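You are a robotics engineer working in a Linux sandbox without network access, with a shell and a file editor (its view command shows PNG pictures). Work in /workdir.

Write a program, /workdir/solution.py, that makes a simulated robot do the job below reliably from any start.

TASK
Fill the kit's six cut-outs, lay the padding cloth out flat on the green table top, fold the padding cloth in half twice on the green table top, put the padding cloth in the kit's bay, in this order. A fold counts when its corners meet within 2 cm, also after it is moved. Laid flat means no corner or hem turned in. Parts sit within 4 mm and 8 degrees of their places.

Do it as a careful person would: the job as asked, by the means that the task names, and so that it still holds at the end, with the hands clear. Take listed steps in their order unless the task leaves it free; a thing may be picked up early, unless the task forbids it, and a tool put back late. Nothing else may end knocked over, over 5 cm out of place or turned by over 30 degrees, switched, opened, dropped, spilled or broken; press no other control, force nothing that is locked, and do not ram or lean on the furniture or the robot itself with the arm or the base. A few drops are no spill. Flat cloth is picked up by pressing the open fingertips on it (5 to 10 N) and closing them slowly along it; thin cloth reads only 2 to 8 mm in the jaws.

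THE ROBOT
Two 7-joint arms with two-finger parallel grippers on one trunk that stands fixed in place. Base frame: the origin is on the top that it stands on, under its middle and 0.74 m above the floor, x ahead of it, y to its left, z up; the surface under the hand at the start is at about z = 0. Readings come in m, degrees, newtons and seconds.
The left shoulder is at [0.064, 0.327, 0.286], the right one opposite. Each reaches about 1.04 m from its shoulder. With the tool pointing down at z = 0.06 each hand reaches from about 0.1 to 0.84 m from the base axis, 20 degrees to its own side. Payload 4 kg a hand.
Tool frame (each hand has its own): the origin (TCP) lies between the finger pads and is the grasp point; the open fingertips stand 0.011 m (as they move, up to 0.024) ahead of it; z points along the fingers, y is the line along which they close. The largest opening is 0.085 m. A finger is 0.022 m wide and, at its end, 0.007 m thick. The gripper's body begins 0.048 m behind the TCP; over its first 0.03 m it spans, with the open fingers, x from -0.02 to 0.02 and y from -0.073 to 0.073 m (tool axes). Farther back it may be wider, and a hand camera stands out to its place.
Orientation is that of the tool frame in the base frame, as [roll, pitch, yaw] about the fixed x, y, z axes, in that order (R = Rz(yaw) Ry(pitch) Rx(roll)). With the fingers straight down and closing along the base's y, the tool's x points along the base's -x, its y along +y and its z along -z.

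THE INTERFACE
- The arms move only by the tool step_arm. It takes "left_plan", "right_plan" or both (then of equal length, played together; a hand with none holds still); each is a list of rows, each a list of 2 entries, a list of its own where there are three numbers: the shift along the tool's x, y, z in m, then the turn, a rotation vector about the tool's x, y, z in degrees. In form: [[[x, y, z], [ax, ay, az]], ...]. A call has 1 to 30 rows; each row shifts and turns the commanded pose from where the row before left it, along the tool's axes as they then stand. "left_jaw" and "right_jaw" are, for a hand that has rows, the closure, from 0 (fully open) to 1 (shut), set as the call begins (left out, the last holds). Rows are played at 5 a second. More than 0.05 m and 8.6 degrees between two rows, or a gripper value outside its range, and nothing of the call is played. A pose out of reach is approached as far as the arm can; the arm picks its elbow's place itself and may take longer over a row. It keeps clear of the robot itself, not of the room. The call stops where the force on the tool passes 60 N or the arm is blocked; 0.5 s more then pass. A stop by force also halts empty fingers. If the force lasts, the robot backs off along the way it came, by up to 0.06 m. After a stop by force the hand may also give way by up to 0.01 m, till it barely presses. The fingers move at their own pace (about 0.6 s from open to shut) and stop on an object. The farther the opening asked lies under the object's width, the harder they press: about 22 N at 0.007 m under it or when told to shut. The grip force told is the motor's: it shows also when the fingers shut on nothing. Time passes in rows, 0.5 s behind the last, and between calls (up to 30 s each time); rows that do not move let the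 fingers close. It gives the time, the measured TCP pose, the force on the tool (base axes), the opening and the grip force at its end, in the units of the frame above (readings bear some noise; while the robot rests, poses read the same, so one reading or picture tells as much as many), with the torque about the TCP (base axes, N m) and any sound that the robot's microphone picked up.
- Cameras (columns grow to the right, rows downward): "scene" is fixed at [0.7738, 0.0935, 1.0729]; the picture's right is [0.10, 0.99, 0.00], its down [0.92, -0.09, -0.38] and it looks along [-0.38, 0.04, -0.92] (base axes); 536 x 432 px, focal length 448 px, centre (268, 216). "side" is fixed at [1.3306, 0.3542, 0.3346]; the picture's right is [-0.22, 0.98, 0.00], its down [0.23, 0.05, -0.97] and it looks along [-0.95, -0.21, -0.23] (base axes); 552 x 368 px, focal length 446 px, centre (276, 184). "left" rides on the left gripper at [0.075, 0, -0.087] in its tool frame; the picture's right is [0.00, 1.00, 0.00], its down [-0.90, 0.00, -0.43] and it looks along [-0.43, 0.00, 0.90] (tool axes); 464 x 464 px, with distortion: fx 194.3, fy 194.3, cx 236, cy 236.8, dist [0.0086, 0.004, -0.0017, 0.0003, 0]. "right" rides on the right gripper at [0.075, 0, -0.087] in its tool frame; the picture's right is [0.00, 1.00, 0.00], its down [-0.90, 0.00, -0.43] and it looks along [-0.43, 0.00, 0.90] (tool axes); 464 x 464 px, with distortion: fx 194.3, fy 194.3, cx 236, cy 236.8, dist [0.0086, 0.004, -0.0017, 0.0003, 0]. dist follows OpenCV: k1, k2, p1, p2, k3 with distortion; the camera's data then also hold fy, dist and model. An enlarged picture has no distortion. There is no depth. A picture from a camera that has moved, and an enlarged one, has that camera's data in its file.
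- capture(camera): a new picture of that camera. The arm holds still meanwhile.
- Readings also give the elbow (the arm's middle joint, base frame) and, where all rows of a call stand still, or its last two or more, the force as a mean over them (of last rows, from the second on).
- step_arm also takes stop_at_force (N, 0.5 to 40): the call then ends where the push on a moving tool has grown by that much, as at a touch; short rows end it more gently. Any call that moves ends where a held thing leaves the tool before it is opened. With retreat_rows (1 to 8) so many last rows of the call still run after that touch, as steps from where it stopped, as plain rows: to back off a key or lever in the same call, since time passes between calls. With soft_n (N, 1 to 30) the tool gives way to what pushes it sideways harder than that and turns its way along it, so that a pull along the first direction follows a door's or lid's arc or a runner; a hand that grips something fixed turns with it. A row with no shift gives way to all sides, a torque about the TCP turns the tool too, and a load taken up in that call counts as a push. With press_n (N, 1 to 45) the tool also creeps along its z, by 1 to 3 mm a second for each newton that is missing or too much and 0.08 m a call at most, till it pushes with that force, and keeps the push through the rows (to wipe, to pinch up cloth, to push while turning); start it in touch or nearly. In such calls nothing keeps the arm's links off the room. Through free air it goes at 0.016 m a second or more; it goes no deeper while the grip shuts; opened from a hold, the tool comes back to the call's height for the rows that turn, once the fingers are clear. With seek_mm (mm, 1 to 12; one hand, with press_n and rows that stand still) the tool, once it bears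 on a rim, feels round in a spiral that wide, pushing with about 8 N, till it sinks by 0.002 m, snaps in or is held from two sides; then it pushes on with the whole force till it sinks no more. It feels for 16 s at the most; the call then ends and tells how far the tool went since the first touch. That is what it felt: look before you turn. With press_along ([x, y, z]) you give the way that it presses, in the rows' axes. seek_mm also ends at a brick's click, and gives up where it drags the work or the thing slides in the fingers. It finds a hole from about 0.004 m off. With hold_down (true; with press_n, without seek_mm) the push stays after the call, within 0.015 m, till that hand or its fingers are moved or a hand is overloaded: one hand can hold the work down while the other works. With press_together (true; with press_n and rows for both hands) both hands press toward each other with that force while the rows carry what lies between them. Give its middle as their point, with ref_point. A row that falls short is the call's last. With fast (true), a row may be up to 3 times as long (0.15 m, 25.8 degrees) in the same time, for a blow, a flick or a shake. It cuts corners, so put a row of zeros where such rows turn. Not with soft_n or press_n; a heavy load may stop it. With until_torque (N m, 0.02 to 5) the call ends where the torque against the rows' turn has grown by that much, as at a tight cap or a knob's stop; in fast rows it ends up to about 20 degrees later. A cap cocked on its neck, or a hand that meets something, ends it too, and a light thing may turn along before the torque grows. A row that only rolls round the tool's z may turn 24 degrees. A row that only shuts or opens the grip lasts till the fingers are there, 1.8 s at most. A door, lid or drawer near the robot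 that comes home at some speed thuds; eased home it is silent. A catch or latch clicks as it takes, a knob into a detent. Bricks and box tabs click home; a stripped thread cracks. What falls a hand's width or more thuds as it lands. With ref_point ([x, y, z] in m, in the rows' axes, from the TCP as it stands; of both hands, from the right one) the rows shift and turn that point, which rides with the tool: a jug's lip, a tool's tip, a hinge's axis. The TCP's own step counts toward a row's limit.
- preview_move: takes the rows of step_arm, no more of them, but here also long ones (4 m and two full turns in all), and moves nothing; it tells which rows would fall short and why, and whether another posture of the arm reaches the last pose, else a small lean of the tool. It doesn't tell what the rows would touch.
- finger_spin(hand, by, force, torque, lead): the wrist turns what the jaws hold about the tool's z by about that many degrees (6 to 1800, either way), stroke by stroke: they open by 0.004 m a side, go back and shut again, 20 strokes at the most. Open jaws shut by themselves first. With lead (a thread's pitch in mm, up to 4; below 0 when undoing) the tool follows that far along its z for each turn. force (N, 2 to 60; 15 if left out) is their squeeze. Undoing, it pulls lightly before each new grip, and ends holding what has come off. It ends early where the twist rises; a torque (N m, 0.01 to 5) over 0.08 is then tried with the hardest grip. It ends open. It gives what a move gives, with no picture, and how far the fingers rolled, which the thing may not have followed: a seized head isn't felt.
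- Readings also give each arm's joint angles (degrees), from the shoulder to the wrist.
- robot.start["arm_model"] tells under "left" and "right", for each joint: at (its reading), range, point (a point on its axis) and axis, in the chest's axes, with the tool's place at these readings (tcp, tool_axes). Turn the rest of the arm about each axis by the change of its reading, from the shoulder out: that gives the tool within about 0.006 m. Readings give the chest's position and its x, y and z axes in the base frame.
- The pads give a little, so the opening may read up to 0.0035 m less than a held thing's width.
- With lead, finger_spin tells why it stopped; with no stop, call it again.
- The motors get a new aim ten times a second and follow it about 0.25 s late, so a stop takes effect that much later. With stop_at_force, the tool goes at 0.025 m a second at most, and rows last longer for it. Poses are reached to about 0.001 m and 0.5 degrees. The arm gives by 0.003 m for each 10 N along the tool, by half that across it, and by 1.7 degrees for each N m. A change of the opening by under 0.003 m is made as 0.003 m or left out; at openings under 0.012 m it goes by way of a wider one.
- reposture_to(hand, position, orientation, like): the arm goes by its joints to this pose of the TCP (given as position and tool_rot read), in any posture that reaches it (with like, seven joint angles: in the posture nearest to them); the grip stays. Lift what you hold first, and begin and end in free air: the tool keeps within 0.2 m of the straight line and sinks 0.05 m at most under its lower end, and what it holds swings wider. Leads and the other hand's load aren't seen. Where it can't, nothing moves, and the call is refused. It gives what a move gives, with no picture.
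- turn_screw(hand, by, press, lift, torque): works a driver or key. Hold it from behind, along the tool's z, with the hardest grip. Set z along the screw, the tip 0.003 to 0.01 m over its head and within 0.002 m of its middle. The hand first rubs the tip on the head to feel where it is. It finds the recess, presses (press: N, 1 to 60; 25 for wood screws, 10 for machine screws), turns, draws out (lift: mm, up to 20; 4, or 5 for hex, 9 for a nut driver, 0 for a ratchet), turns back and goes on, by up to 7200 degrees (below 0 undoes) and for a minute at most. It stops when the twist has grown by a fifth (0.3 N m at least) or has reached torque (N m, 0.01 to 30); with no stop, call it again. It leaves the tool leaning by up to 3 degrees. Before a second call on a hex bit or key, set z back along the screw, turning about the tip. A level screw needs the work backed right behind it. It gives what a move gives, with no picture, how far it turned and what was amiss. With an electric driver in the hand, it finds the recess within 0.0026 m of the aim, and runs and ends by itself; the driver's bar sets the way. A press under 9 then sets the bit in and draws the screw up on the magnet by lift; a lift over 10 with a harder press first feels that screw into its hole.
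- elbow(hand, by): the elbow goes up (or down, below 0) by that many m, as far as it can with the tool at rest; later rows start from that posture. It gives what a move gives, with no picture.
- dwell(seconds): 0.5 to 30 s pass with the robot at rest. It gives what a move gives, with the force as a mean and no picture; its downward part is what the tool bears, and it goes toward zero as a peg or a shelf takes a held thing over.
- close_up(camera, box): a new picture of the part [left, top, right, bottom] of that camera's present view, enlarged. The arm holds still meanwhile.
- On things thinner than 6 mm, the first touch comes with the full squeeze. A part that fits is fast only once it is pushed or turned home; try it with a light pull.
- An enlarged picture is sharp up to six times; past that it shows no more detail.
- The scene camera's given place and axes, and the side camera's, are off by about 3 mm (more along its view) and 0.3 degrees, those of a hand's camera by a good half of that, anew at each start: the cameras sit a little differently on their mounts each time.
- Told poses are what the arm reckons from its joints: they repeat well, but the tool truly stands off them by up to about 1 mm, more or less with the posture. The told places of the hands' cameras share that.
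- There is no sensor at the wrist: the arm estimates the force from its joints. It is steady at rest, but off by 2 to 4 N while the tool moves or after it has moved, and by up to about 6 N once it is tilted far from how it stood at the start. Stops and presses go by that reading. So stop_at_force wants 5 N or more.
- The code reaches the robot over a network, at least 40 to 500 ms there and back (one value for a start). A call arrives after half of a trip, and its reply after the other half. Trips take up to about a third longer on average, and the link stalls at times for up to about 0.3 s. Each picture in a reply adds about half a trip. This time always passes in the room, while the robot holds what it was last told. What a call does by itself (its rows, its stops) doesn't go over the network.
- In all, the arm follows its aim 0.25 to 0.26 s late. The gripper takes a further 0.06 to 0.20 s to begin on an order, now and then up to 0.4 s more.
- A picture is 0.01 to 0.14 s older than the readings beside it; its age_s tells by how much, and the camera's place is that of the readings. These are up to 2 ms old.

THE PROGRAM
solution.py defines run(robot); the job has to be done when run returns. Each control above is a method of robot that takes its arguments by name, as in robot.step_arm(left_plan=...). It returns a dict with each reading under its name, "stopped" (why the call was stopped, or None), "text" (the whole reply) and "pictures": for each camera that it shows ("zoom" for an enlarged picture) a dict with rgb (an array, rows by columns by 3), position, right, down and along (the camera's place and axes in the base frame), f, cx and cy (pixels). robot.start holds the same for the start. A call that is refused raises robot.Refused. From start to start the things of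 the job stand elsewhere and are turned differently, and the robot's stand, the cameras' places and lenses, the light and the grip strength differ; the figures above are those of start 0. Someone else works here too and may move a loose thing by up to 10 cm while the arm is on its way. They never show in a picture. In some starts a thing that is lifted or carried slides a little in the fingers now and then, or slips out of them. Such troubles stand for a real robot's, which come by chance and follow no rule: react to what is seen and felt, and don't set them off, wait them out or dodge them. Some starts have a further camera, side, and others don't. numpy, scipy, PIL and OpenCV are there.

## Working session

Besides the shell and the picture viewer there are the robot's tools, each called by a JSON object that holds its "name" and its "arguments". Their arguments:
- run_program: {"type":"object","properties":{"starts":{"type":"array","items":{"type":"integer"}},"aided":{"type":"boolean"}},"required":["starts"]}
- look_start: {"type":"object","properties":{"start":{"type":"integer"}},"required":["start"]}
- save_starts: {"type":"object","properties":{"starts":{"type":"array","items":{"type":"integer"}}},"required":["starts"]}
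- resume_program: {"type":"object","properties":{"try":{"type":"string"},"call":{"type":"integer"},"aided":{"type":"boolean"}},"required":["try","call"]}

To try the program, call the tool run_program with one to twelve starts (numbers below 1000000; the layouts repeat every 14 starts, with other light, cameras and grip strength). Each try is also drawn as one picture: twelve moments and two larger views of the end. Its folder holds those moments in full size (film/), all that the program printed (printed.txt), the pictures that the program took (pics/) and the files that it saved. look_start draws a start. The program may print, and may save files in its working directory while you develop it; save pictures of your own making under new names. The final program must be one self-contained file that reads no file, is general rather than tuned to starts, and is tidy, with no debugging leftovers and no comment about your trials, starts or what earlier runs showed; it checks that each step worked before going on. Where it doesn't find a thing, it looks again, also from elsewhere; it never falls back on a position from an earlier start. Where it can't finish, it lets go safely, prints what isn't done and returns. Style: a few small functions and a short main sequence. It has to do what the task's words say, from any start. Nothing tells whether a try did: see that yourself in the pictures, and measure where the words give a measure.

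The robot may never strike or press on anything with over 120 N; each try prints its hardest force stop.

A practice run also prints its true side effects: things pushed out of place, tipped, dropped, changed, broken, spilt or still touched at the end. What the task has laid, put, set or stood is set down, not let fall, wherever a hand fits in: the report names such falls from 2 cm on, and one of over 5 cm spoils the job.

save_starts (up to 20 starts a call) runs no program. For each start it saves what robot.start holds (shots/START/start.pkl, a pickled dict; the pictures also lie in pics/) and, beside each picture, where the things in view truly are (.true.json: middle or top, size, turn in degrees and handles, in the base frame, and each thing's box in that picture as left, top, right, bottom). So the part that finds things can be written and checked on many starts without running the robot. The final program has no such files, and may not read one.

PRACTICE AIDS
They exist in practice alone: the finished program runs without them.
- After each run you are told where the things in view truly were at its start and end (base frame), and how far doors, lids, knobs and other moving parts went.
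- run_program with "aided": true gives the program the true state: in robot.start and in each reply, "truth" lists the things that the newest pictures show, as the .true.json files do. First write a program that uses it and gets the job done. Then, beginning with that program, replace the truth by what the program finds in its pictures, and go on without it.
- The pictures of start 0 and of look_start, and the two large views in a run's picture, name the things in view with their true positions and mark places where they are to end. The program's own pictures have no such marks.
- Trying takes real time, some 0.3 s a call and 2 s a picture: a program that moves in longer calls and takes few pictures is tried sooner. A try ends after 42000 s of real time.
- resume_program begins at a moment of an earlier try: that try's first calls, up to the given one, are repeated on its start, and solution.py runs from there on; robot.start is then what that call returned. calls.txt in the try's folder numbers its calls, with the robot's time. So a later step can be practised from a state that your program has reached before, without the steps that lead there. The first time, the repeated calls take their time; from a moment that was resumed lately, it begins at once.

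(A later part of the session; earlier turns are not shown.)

View /workdir/runs/130_start82/film.png

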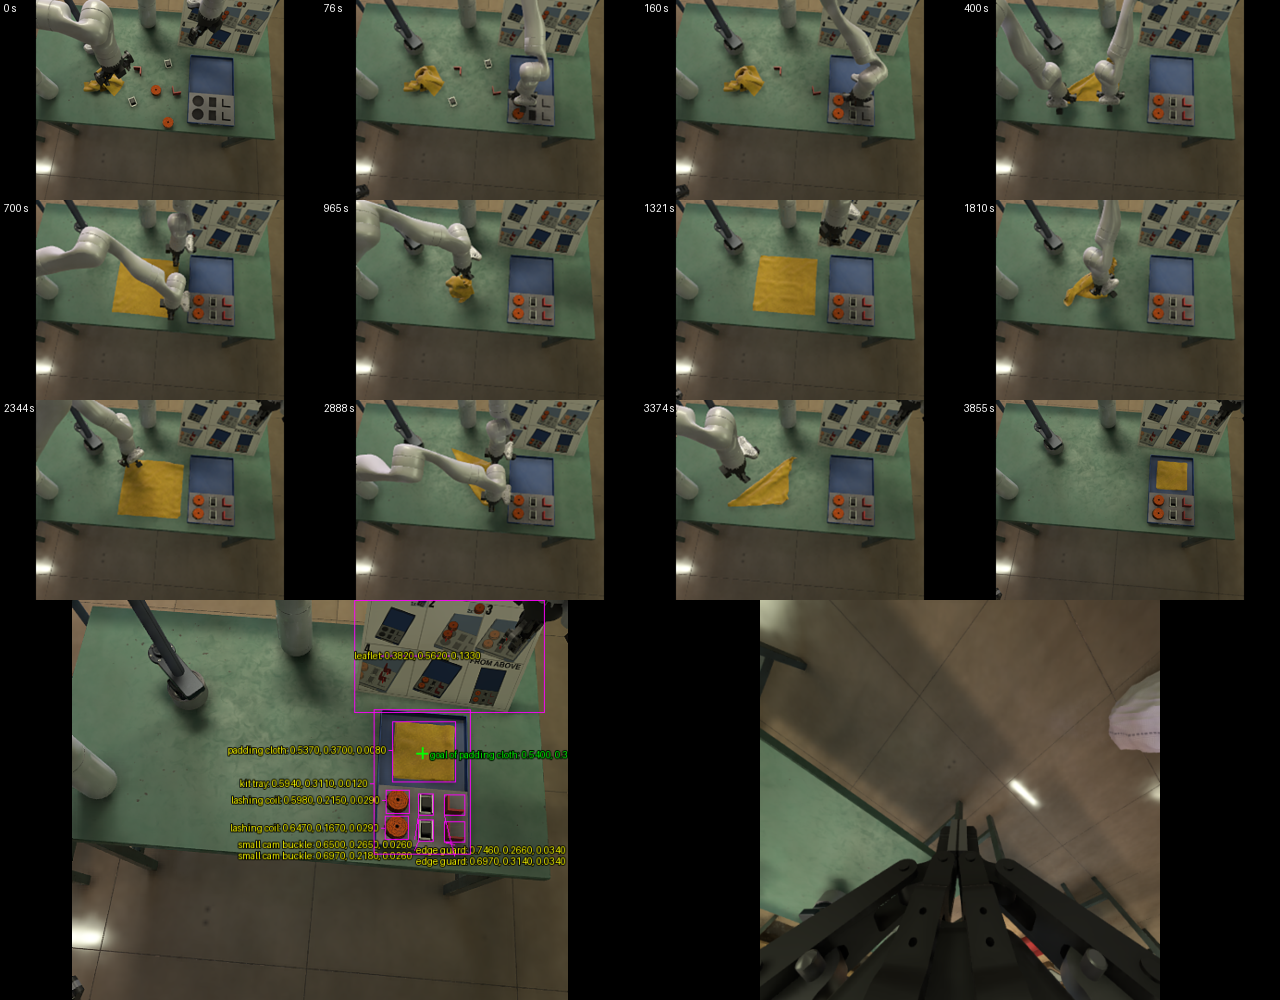

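View /workdir/runs/130_start86/film.png

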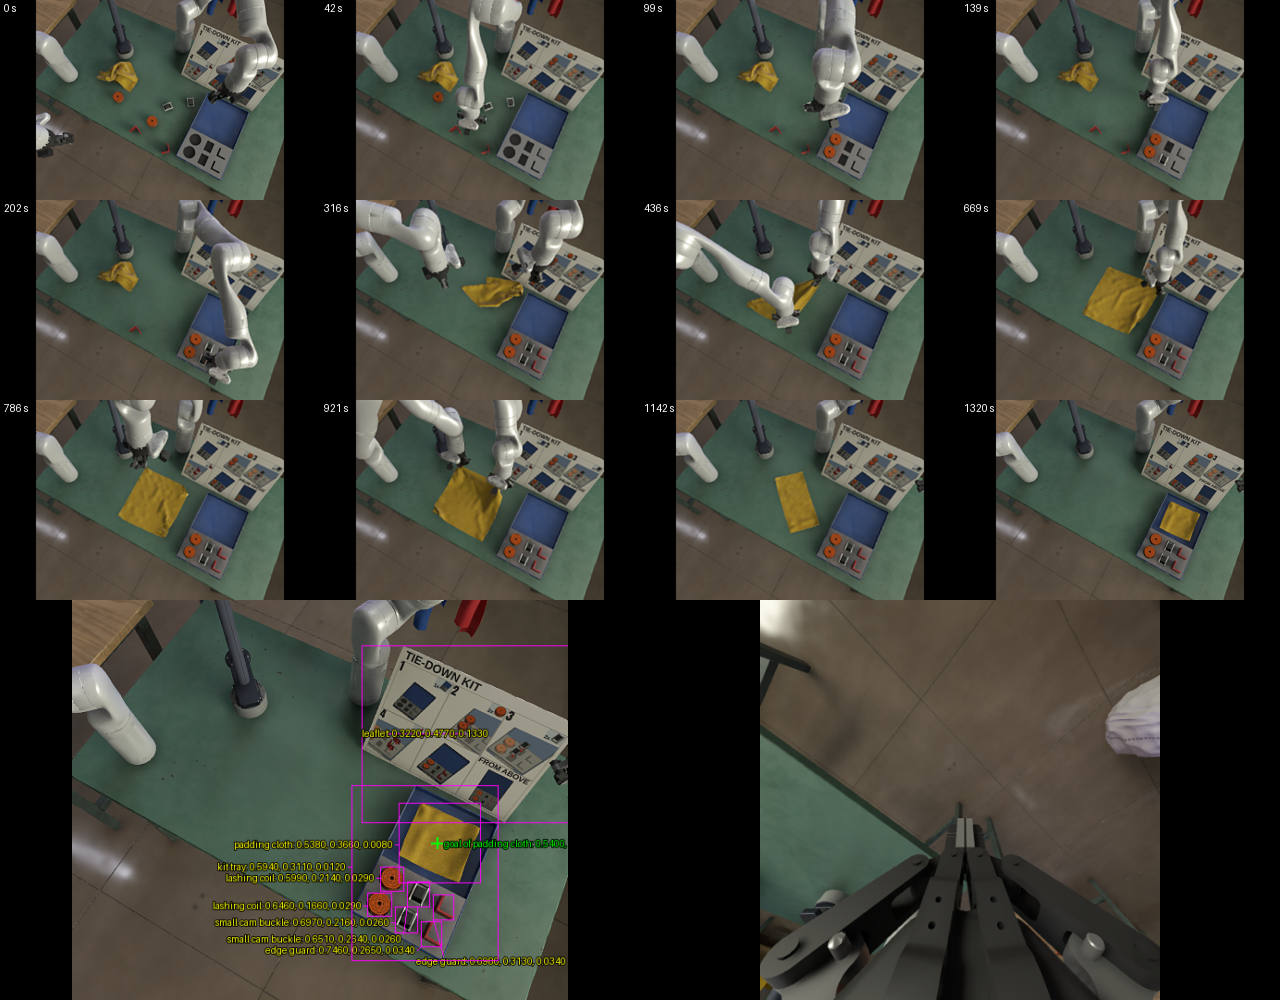

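View /workdir/runs/130_start78/film.png

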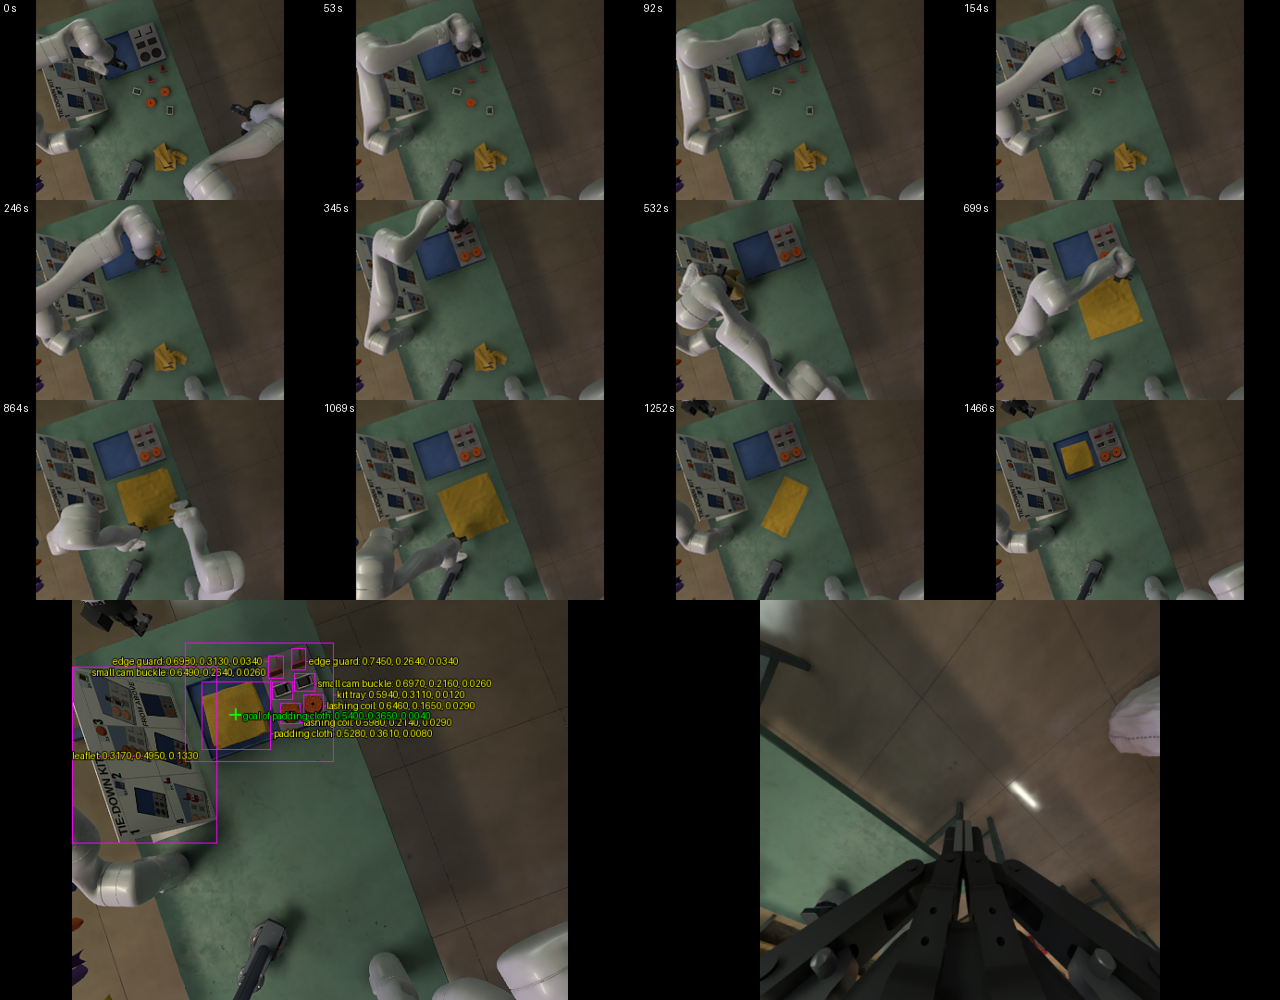

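```bash
cd /workdir; python3 - <<'E'
import cv2,numpy as np
for name,S in (('m2',[79,80,81]),('m3',[83,84,85]),('m4',[87,88,90])):
    T=[]
    for s in S:
        im=cv2.imread('runs/130_start%d/film.png'%s)[:600]
        cv2.putText(im,'start %d'%s,(2,40),0,0.6,(0,255,255),2)
        T.append(im)
    cv2.imwrite('dev/%s.png'%name,np.vstack(T))
E
```

```text
(no output)
```

View /workdir/dev/m2.png

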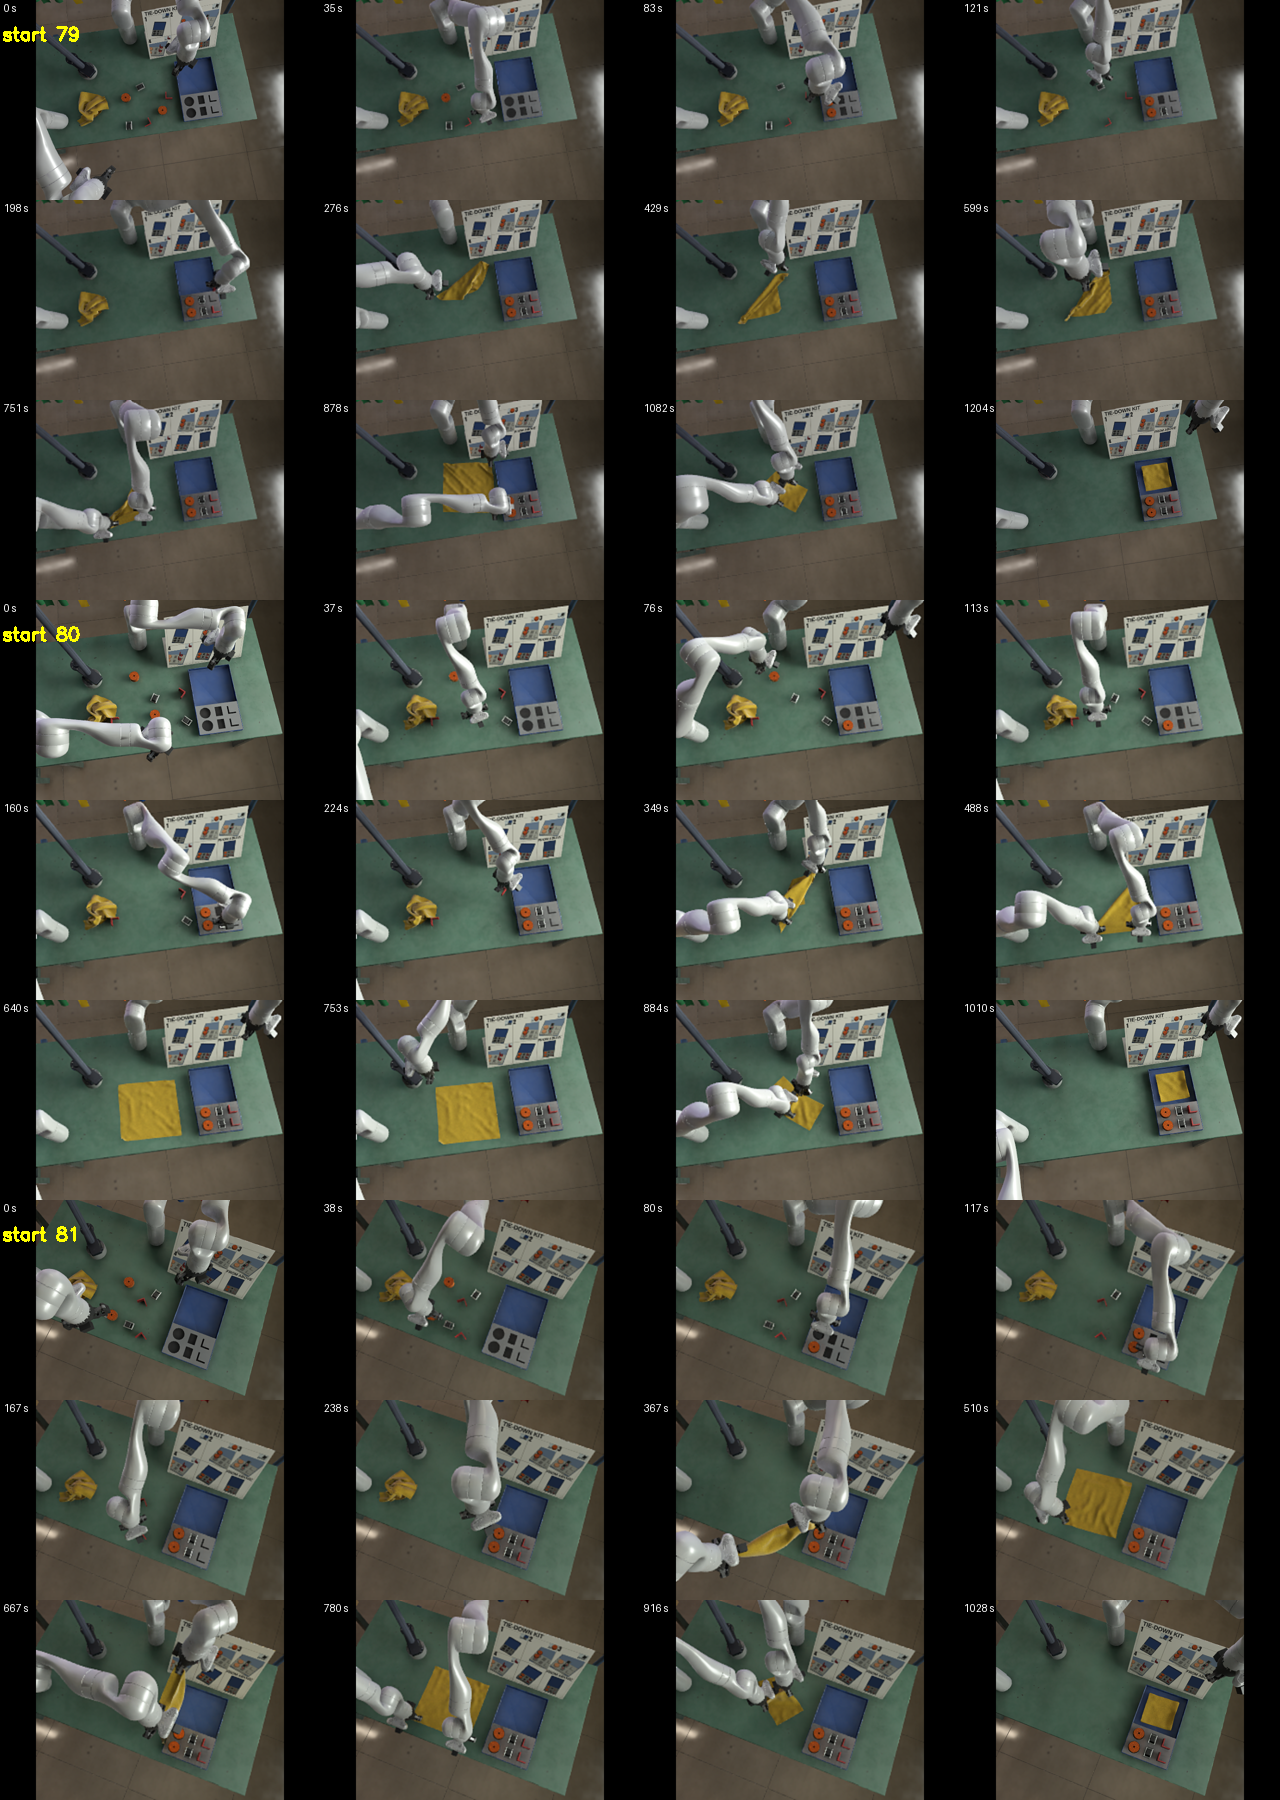

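View /workdir/dev/m3.png

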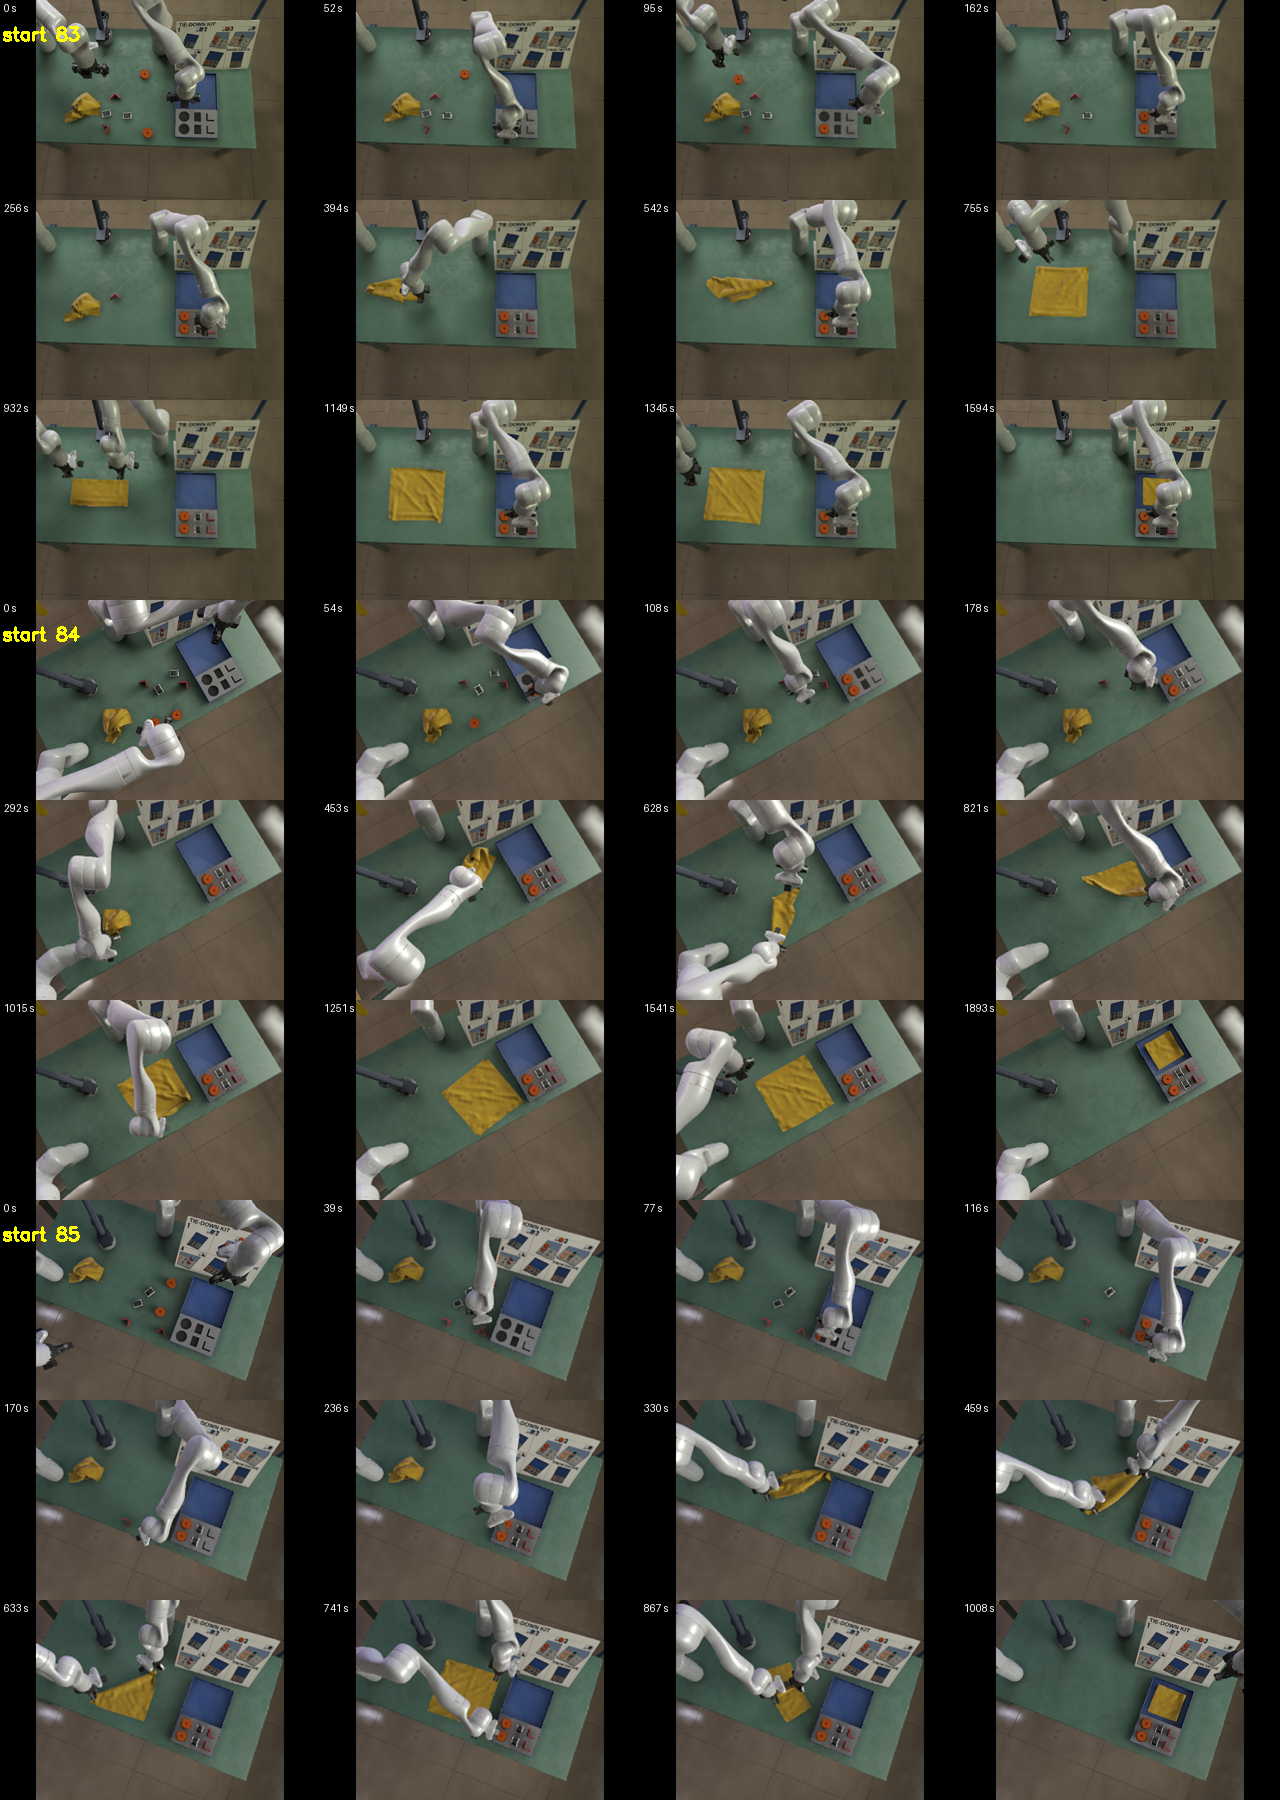

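View /workdir/dev/m4.png

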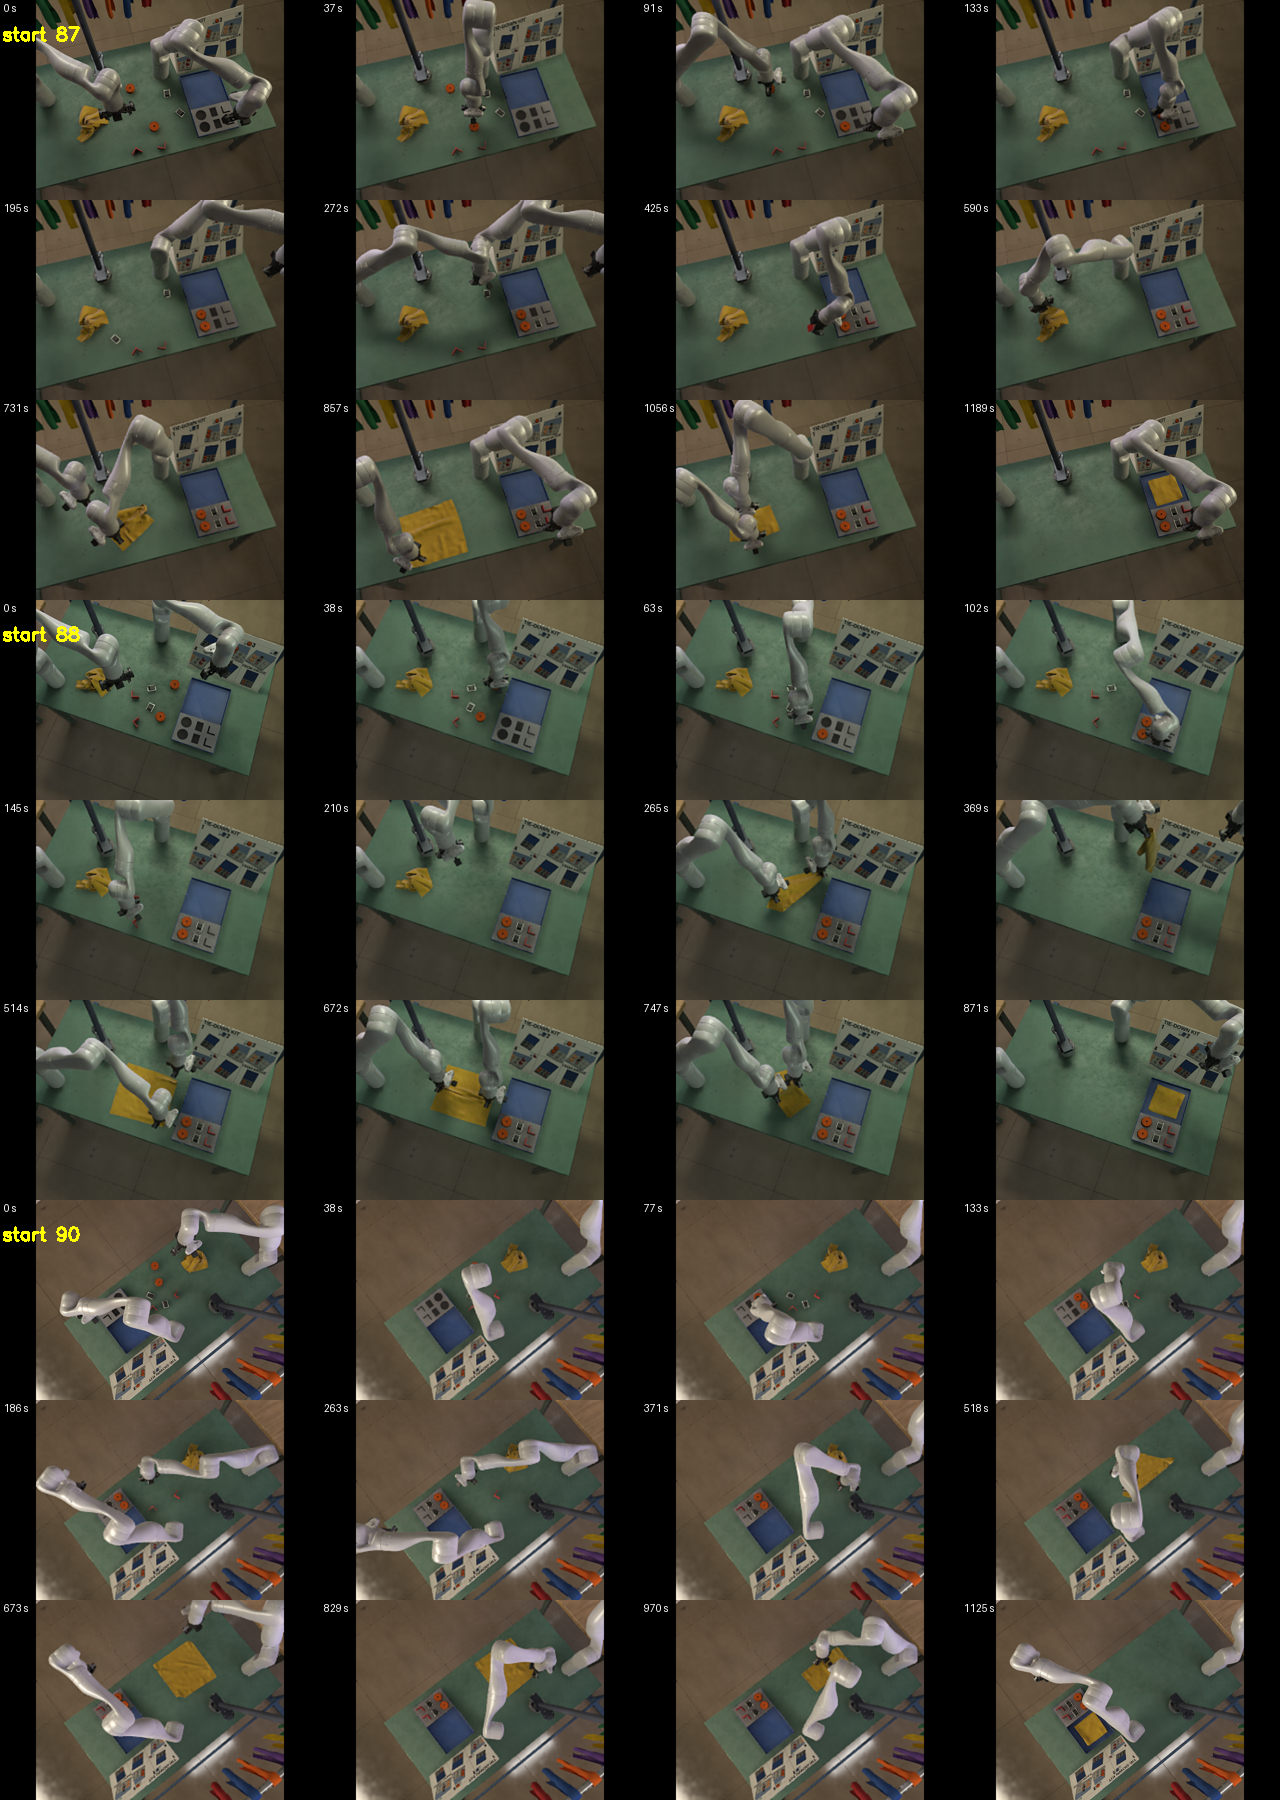

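```bash
cd /workdir; sed -n 1,420p solution.py
```

```text
"""Fill the kit's cut-outs, spread the padding cloth, fold it twice and put it in the bay."""
import contextlib
import itertools
from collections import namedtuple

import cv2
import numpy as np
from scipy.optimize import least_squares
from scipy.spatial.transform import Rotation

SIDE = {"left": 1, "right": -1}
FULL_GAP = 0.085
OTHER = {"left": "right", "right": "left"}
STILL = [[0, 0, 0], [0, 0, 0]]

# A hand's pose: TCP place, yaw (the camera is on the side yaw + 180, the jaws close along
# yaw + 90) and tilt (the way the wrist leans, in degrees; None leans only as reach needs).
Pose = namedtuple("Pose", "xy z yaw tilt", defaults=(None, None))


class Failed(Exception):
    """A step of the job could not be done."""


# ---------------------------------------------------------------- geometry

def unit(degrees):
    return np.array([np.cos(np.radians(degrees)), np.sin(np.radians(degrees))])


def heading(vector):
    return np.degrees(np.arctan2(vector[1], vector[0]))


def length(vectors):
    return np.linalg.norm(vectors, axis=-1)


def cross(a, b):
    return a[..., 0] * b[..., 1] - a[..., 1] * b[..., 0]


def wrap(angle, centre=0, period=360):
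    return (angle - centre + period / 2) % period - period / 2 + centre


def turned(points, degrees):
    return np.asarray(points, float) @ np.array([unit(degrees), unit(degrees + 90)])


def raised(points, z):
    points = np.asarray(points, float)
    return np.concatenate([points, np.full(points.shape[:-1] + (1,), z)], -1)


def tool_rotation(yaw, tilt=(0, 0)):
    upright = Rotation.from_euler("xyz", [180, 0, 180 + yaw], degrees=True)
    return Rotation.from_rotvec([-tilt[1], tilt[0], 0], degrees=True) * upright


def shoulder(hand):
    return np.array([0.064, 0.327 * SIDE[hand]])


def reach(hand, xy):
    return length(xy - shoulder(hand))


def easy_yaw(hand, xy):
    """The yaw at which the wrist joint is in the middle of its range."""
    return heading(xy - shoulder(hand)) + 180


def fitting_yaw(hand, xy, yaw, period=360):
    return wrap(yaw, easy_yaw(hand, xy), period)


def strain(hand, xy, yaw):
    """A cost that grows as a yaw nears the end of the wrist's range."""
    turn = abs(yaw - easy_yaw(hand, xy))
    return turn / 100 + max(turn - 125, 0) / 5 + max(turn - 155, 0) * 3


def needed_tilt(hand, xy, z, way=None):
    """The smallest lean of the tool, along a way or else to the shoulder, that lets the arm get there."""
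    upper, fore, tool = 0.421, 0.315, 0.31
    way = unit(easy_yaw(hand, xy) if way is None else way)
    for lean in sorted(range(-50, 51), key=abs):
        wrist = xy + tool * np.sin(np.radians(lean)) * way
        out, up = reach(hand, wrist), z + tool * np.cos(np.radians(lean)) - 0.286
        span = np.hypot(out, up)
        if 0.262 < span < 0.715:
            opening = np.arccos((upper ** 2 + span ** 2 - fore ** 2) / (2 * upper * span))
            lift = np.degrees(np.arctan2(out, up) - opening)
            bend = np.degrees(np.arccos((span ** 2 - upper ** 2 - fore ** 2) / (2 * upper * fore)))
            if lift > 8 and 180 - lift - bend - lean * way @ unit(easy_yaw(hand, wrist)) < 110:
                return lean * way
    return np.zeros(2)


def leans(hands, poses):
    """The tilts for hands that move together: as reach needs, and away from each other when they are close."""
    apart = np.subtract(poses[0].xy, poses[-1].xy)
    way = heading(apart) + 90 if 0 < length(apart) < 0.3 else None
    splay = unit(heading(apart)) * (0 < length(apart) < 0.16)
    return [needed_tilt(hand, pose.xy, pose.z, way) + side * splay * {"left": 11, "right": 5}[hand]
            for hand, pose, side in zip(hands, poses, (1, -1))]


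# ---------------------------------------------------------------- arms

class Arms:
    """Moves the hands through poses; keeps the latest readings, and which hands have shut on cloth."""

    def __init__(self, robot):
        self.robot = robot
        self.reading = robot.start
        self.laden = set()

    def call(self, control, **arguments):
        reply = getattr(self.robot, control)(**arguments)
        if "left_position" in reply:
            self.reading = reply
        self.laden = {hand for hand in self.laden if arguments.get(hand + "_jaw", 1) == 1}
        return reply

    def gap(self, hand):
        return self.reading[hand + "_finger_gap"]

    def force(self, hand):
        return np.array(self.reading[hand + "_wrist_force"])

    def pose(self, hand):
        """The measured pose, its yaw counted as the wrist joint is wound."""
        x, y, z = self.reading[hand + "_position"]
        rotation = Rotation.from_euler("xyz", self.reading[hand + "_tool_rot"], degrees=True)
        spin = (rotation * tool_rotation(0).inv()).as_quat()
        wound = easy_yaw(hand, (x, y)) - SIDE[hand] * self.reading[hand + "_joint angles"][6]
        yaw = wrap(np.degrees(2 * np.arctan2(spin[2], spin[3])), wound)
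        lean = (rotation * tool_rotation(yaw).inv()).as_rotvec(degrees=True)
        return Pose(np.array([x, y]), z, yaw, np.array([lean[1], -lean[0]]))

    def rows(self, paths, step, turn):
        """Rows that take the hands through their lists of poses together."""
        now = {hand: np.hstack(self.pose(hand)) for hand in paths}
        plans = {hand + "_plan": [] for hand in paths}
        for poses in zip(*paths.values()):
            goals = {hand: np.hstack([xy, z, now[hand][3] if yaw is None else yaw, lean if tilt is None else tilt])
                     for hand, (xy, z, yaw, tilt), lean in zip(paths, poses, leans(paths, poses))}
            changes = np.array([goals[hand] - now[hand] for hand in paths])
            count = 1 + int(max(length(changes[:, :3]).max() / step, length(changes[:, 3:]).max() / turn))
            for hand, change in zip(paths, changes):
                rotations = [tool_rotation(state[3], state[4:])
                             for state in np.linspace(now[hand], goals[hand], count + 1)]
                plans[hand + "_plan"] += [[a.inv().apply(change[:3] / count).tolist(),
                                           (a.inv() * b).as_rotvec(degrees=True).tolist()]
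                                          for a, b in zip(rotations, rotations[1:])]
            now = goals
        return plans

    def move(self, paths, step=0.045, turn=8, settle=0, gap=None, **options):
        """Takes each hand through its list of poses; tells whether all arrived."""
        plans = {name: plan + [STILL] * settle for name, plan in self.rows(paths, step, turn).items()}
        if gap is not None:
            options.update({hand + "_jaw": 1 - gap / FULL_GAP for hand in paths})
        for first in range(0, max(map(len, plans.values())), 30):
            part = {name: plan[first:first + 30] for name, plan in plans.items()}
            if self.call("step_arm", **part, **options)["stopped"]:
                return False
        return all(length(np.hstack(self.pose(hand))[:3] - np.hstack(path[-1][:2])) < 0.014
                   for hand, path in paths.items())

    def go(self, hand, *path, **options):
        return self.move({hand: path}, **options)

    def can(self, paths):
        """Whether the hands would get through their poses."""
        reply = self.call("preview_move", **self.rows(paths, 0.3, 60))
        return not any("fall short" in key for key in reply)

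    def grip(self, hands, gap, rows=3, **options):
        """Sets the jaws while the hands stand still."""
        for hand in hands:
            options.update({hand + "_plan": [STILL] * rows, hand + "_jaw": 1 - gap / FULL_GAP})
        return self.call("step_arm", **options)

    def rise(self, hands, z, **options):
        poses = {hand: self.pose(hand) for hand in hands}
        return self.move({hand: [Pose(pose.xy, max(pose.z, z))] for hand, pose in poses.items()}, **options)

    def travel(self, hand, goal, *rest, **options):
        """Goes to a pose on an arc round the shoulder, which a straight line may pass too near."""
        here = self.pose(hand)
        ends = [(easy_yaw(hand, xy), reach(hand, xy), z, here.yaw if yaw is None else yaw)
                for xy, z, yaw, _ in (here, goal)]
        arc = np.linspace(*ends, 2 + int(abs(ends[1][0] - ends[0][0]) / 25))[1:-1]
        path = [Pose(shoulder(hand) - max(out, 0.29) * unit(angle), z, yaw) for angle, out, z, yaw in arc]
        return self.go(hand, *path, goal, *rest, **options)

    def park(self, hand, swing=20):
        """Takes a hand up and aside, and unwinds its arm if that is in an awkward posture."""
        spot, pose = shoulder(hand) + 0.52 * unit(SIDE[hand] * swing), self.pose(hand)
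        outside = shoulder(hand) - max(reach(hand, pose.xy), 0.34) * unit(easy_yaw(hand, pose.xy))
        if length(pose.xy - spot) > 0.01:
            self.go(hand, Pose(pose.xy, max(pose.z, 0.13)), Pose(outside, max(pose.z, 0.3)))
            self.travel(hand, Pose(spot, 0.36, 180))
        joints = self.reading[hand + "_joint angles"]
        if joints[1] < 3 or abs(joints[2]) > 50 or length(self.pose(hand).xy - spot) > 0.02:
            with contextlib.suppress(self.robot.Refused):
                self.call("reposture_to", hand=hand, position=[*spot.tolist(), 0.36],
                          orientation=[180, 0, 0], like=[-swing, 30, 0, 90, 0, 70, swing])

    def park_both(self):
        """Parks the farther hand first, since it stands in the other's way."""
        for hand in sorted(SIDE, key=lambda each: -self.pose(each).xy[0]):
            self.park(hand)


# ---------------------------------------------------------------- pictures

CAMERA = (0.075, 0, -0.087)


class Picture:
    """A camera picture with its place in the room; colours are relative to the table's green."""

    def __init__(self, data, green=1.0):
        self.rgb = (np.asarray(data["rgb"], np.float32) + 2) / np.float32(green)
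        self.position = np.array(data["position"])
        self.axes = np.array([data["right"], data["down"], data["along"]]).T
        self.focal = np.array([data["f"], data.get("fy") or data["f"]])
        self.centre = np.array([data["cx"], data["cy"]])
        self.dist = data.get("dist")

    def pixels(self, points):
        seen = (np.asarray(points, float) - self.position) @ self.axes
        flat = seen[..., :2] / np.maximum(seen[..., 2:], 1e-3)
        if self.dist is not None:
            k1, k2, p1, p2, k3 = self.dist
            x, y = np.clip(flat[..., 0], -3, 3), np.clip(flat[..., 1], -3, 3)
            r = x * x + y * y
            scale = 1 + r * (k1 + r * (k2 + r * k3))
            flat = np.stack([x * scale + 2 * p1 * x * y + p2 * (r + 2 * x * x),
                             y * scale + 2 * p2 * x * y + p1 * (r + 2 * y * y)], -1)
        return self.centre + self.focal * flat

    def colours(self, points, blur=0.8):
        """The log colours at a grid of points; NaN where the picture does not show them."""
        uv = np.clip(self.pixels(points), -9, 9999).astype(np.float32)
        image = np.log(cv2.GaussianBlur(self.rgb, (0, 0), blur))
        return cv2.remap(image, uv[..., 0], uv[..., 1], cv2.INTER_LINEAR, borderValue=[np.nan] * 3)


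class Plan:
    """A picture redrawn as seen from above, on a level plane; rows run along y, columns along x."""

    def __init__(self, picture, centre, half, cell, z=0.0):
        self.cell, self.z = cell, z
        steps = np.arange(-round(half / cell), round(half / cell) + 1) * cell
        self.xy = np.asarray(centre) + np.dstack(np.meshgrid(steps, steps))
        red, green, blue = np.moveaxis(picture.colours(raised(self.xy, z)), -1, 0)
        self.seen = np.isfinite(green)
        self.light, self.red, self.blue = green, red - green, blue - green

    def mask(self, colour):
        red, blue = self.red, self.blue
        return {"green": (abs(red) < 0.16) & (abs(blue) < 0.2),
                "orange": (red > 0.78) & (blue < -0.3),
                "red": (red > 0.7) & (blue > -0.3),
                "pink": (red > 0.42) & (blue > -0.15),
                "yellow": (red > 0.25) & (red < 0.78) & (blue < -0.22),
                "grey": (red > 0.1) & (red < 0.5) & (abs(blue - 0.15) < 0.2) & (self.light > -0.5),
                "blue": (blue > 0.35) & (red < 0.25)}[colour]

    def disc(self, radius):
        size = 2 * round(radius / self.cell) + 1
        return cv2.getStructuringElement(cv2.MORPH_ELLIPSE, (size, size))

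    def grown(self, mask, by):
        return cv2.dilate(mask.astype(np.uint8), self.disc(by)) > 0

    def blobs(self, mask, bridge):
        """The mask's connected patches, largest first, with gaps up to bridge closed."""
        closed = cv2.morphologyEx(mask.astype(np.uint8), cv2.MORPH_CLOSE, self.disc(bridge / 2))
        _, labels, stats, _ = cv2.connectedComponentsWithStats(closed)
        return [labels == 1 + i for i in np.argsort(-stats[1:, 4])[:40]]

    def matches(self, feature, shapes, yaws, margin=0.002):
        """Yields the score, place and yaw of each match of some (polygon, value) pairs, best first."""
        radius = max(length(shape).max() for shape, _ in shapes)
        size = int(np.ceil((radius + margin) / self.cell))
        feature = np.nan_to_num(feature.astype(np.float32))
        feature += np.float32(0.01) * (np.indices(feature.shape).sum(0) % 2)
        best, best_yaw = -1, 0
        for yaw in yaws:
            drawing = np.zeros((2 * size + 1,) * 2, np.float32)
            for shape, value in shapes:
                corners = np.round((turned(shape, yaw) / self.cell + size) * 16).astype(np.int32)
                cv2.fillPoly(drawing, [corners], value, shift=4)
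            scores = cv2.matchTemplate(feature, cv2.GaussianBlur(drawing, (0, 0), 1), cv2.TM_CCOEFF_NORMED)
            best, best_yaw = np.maximum(best, scores), np.where(scores > best, yaw, best_yaw)
        places = self.xy[size:-size, size:-size]
        while True:
            cell = np.unravel_index(best.argmax(), best.shape)
            yield best[cell], places[cell], best_yaw[cell]
            best[length(places - places[cell]) < 1.5 * radius] = -1

    def within(self, polygon):
        corners = np.round((polygon - self.xy[0, 0]) / self.cell).astype(np.int32)
        return cv2.fillPoly(np.zeros(self.seen.shape, np.uint8), [corners], 1) > 0


class Rig(Arms):
    """The arms together with the cameras on their hands, and what is known of guards that left them."""

    def __init__(self, robot):
        super().__init__(robot)
        self.green, self.latest, self.falls = {}, None, []
        self.bias = {hand: np.zeros(2) for hand in SIDE}

    def picture(self, hand, point=None, radius=None):
        """A hand camera's whole view, or an enlargement of what lies round a point."""
        pose = self.pose(hand)
        rotation = tool_rotation(pose.yaw, pose.tilt)
        if point is None:
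            data = self.call("capture", camera=hand)["pictures"][hand]
        else:
            x, y, z = (rotation.inv().apply(point + raised(circle(radius), 0) - raised(pose.xy, pose.z)) - CAMERA).T
            rim = (236, 236.8) + 194.3 * (np.array([y, -0.903 * x - 0.43 * z]) / np.maximum(0.903 * z - 0.43 * x, 0.03)).T
            frame = np.r_[np.clip(rim.min(0), 0, 424), np.clip(rim.max(0), 40, 464)]
            data = self.call("close_up", camera=hand, box=frame.tolist())["pictures"]["zoom"]
        self.latest = Picture(data, self.green.get(hand, 1.0))
        self.latest.position -= raised(turned(self.bias[hand], pose.yaw), 0)
        return self.latest

    def look(self, hand, point, yaw, radius, above=0.072, shift=0, step=0.045):
        """Brings a hand's camera over a point and takes an enlarged picture of it."""
        there = Pose(point[:2] + 0.055 * unit(yaw) + shift, point[2] + above, yaw)
        if length(np.hstack(self.pose(hand))[:4] - np.hstack(there[:3])) > 0.002:
            self.travel(hand, there, step=step, settle=1)
        self.balance(hand)
        return self.picture(hand, point, radius)

    def balance(self, hand):
        """Learns how a camera sees the table's green; tells whether that is known."""
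        if hand not in self.green:
            rgb = cv2.GaussianBlur(self.picture(hand).rgb, (0, 0), 1.5).reshape(-1, 3)
            green = (rgb[:, 0] < 0.9 * rgb[:, 1]) & (rgb[:, 2] < rgb[:, 1]) & (rgb[:, 1] > 25)
            if green.mean() > 0.03:
                self.green[hand] = np.median(rgb[green], 0)
        return hand in self.green


def edge_samples(polygon, spacing=0.002):
    """Points along a counter-clockwise polygon's sides, and the outward normals there."""
    points, normals = [], []
    for start, end in zip(polygon, np.roll(polygon, -1, 0)):
        count = max(round(length(end - start) / spacing) - 1, 1)
        points += list(np.linspace(start, end, count + 2)[1:-1])
        normals += [unit(heading(end - start) - 90)] * count
    return np.array(points), np.array(normals)


def fit_edges(picture, edges, xy, yaw, top, foot, faint):
    """Shifts and turns an upright shape onto its outline; also tells the share of it that fits."""
    for span in (0.004, 0.0022, 0.0022):
        arms, normals = turned(edges[0], yaw), turned(edges[1], yaw)
        facing = np.sum((picture.position[:2] - xy - arms) * normals, 1) > 0
        offsets = np.arange(span, -span, -0.0001)
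        grid = np.concatenate([(xy + arms)[:, None] + offsets[:, None] * normals[:, None],
                               np.where(facing, foot, top)[:, None, None] + 0 * offsets[:, None]], 2)
        colours = np.nan_to_num(picture.colours(grid, blur=1.3))
        change = length(colours[:, 6:] - colours[:, :-6])
        peaks = (change[:, 1:-1] >= change[:, :-2]) & (change[:, 1:-1] > change[:, 2:])
        peaks &= change[:, 1:-1] > np.maximum(faint * change.max(1, keepdims=True), 0.09)
        found, out = peaks.any(1), offsets[4 + peaks.argmax(1)]
        moves = np.c_[normals, cross(arms, normals) / 0.03, np.ones(len(out))]
        model = np.vstack([moves[found], np.diag([0.01, 0.01, 0.3, 1])])
        wanted = np.r_[out[found], 0, 0, 0, 0] * 1000
        shift = least_squares(lambda p: model @ p - wanted, np.zeros(4),
                              loss="cauchy", f_scale=span * 120).x / 1000
        xy, yaw = xy + shift[:2], yaw + np.degrees(shift[2] / 0.03)
    return xy, yaw, np.mean(found & (abs(moves @ shift - out) < 0.0007))


# ---------------------------------------------------------------- the kit and its parts

def circle(radius):
    return radius * unit(np.arange(0, 360, 10)).T


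def box(x0, x1, y0, y1):
    return np.array([[x0, y0], [x1, y0], [x1, y1], [x0, y1]])


def angle_shape(size, thickness):
    low, high, inner = -size / 2, size / 2, thickness - size / 2
    return np.array([[low, low], [high, low], [high, inner], [inner, inner], [inner, high], [low, high]])


def plate_edges():
    """The outer sides and the ends of a buckle's two side plates."""
    sides = [((0.017 * s, y), (s, 0)) for s in (1, -1) for y in np.linspace(-0.02, 0.02, 13)]
    ends = [((x * s, 0.024 * e), (0, e))
            for s in (1, -1) for e in (1, -1) for x in (0.0149, 0.0153, 0.0157)]
    return tuple(np.array(column, float) for column in zip(*sides + ends))


Place = namedtuple("Place", "xy yaw")
Kind = namedtuple("Kind", "name colour drawing likeness edges top foot width grip_z grasps hole slot")
COIL = Kind(
    name="coil", colour="orange", drawing=[(circle(0.027), 1), (circle(0.004), 0)], likeness=0.66,
    edges=edge_samples(circle(0.004)), top=0.025, foot=0.025, width=0.055, grip_z=0.029,
    grasps=[Place((0, 0), 90), Place((0, 0), 270)], hole=circle(0.0287), slot=-0.0664)
BUCKLE = Kind(
    name="buckle", colour="grey",
    drawing=[(box(-0.017, 0.017, -0.023, 0.023), 0.7), (box(-0.013, 0.013, -0.011, 0.017), -0.5),
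             (box(-0.013, 0.013, -0.017, -0.011), -1.5)], likeness=0.4,
    edges=plate_edges(), top=0.016, foot=0.004, width=0.034, grip_z=0.031,
    grasps=[Place((0, 0), 90), Place((0, 0), 270)], hole=box(-0.018, 0.018, -0.025, 0.025), slot=0.0065)
```

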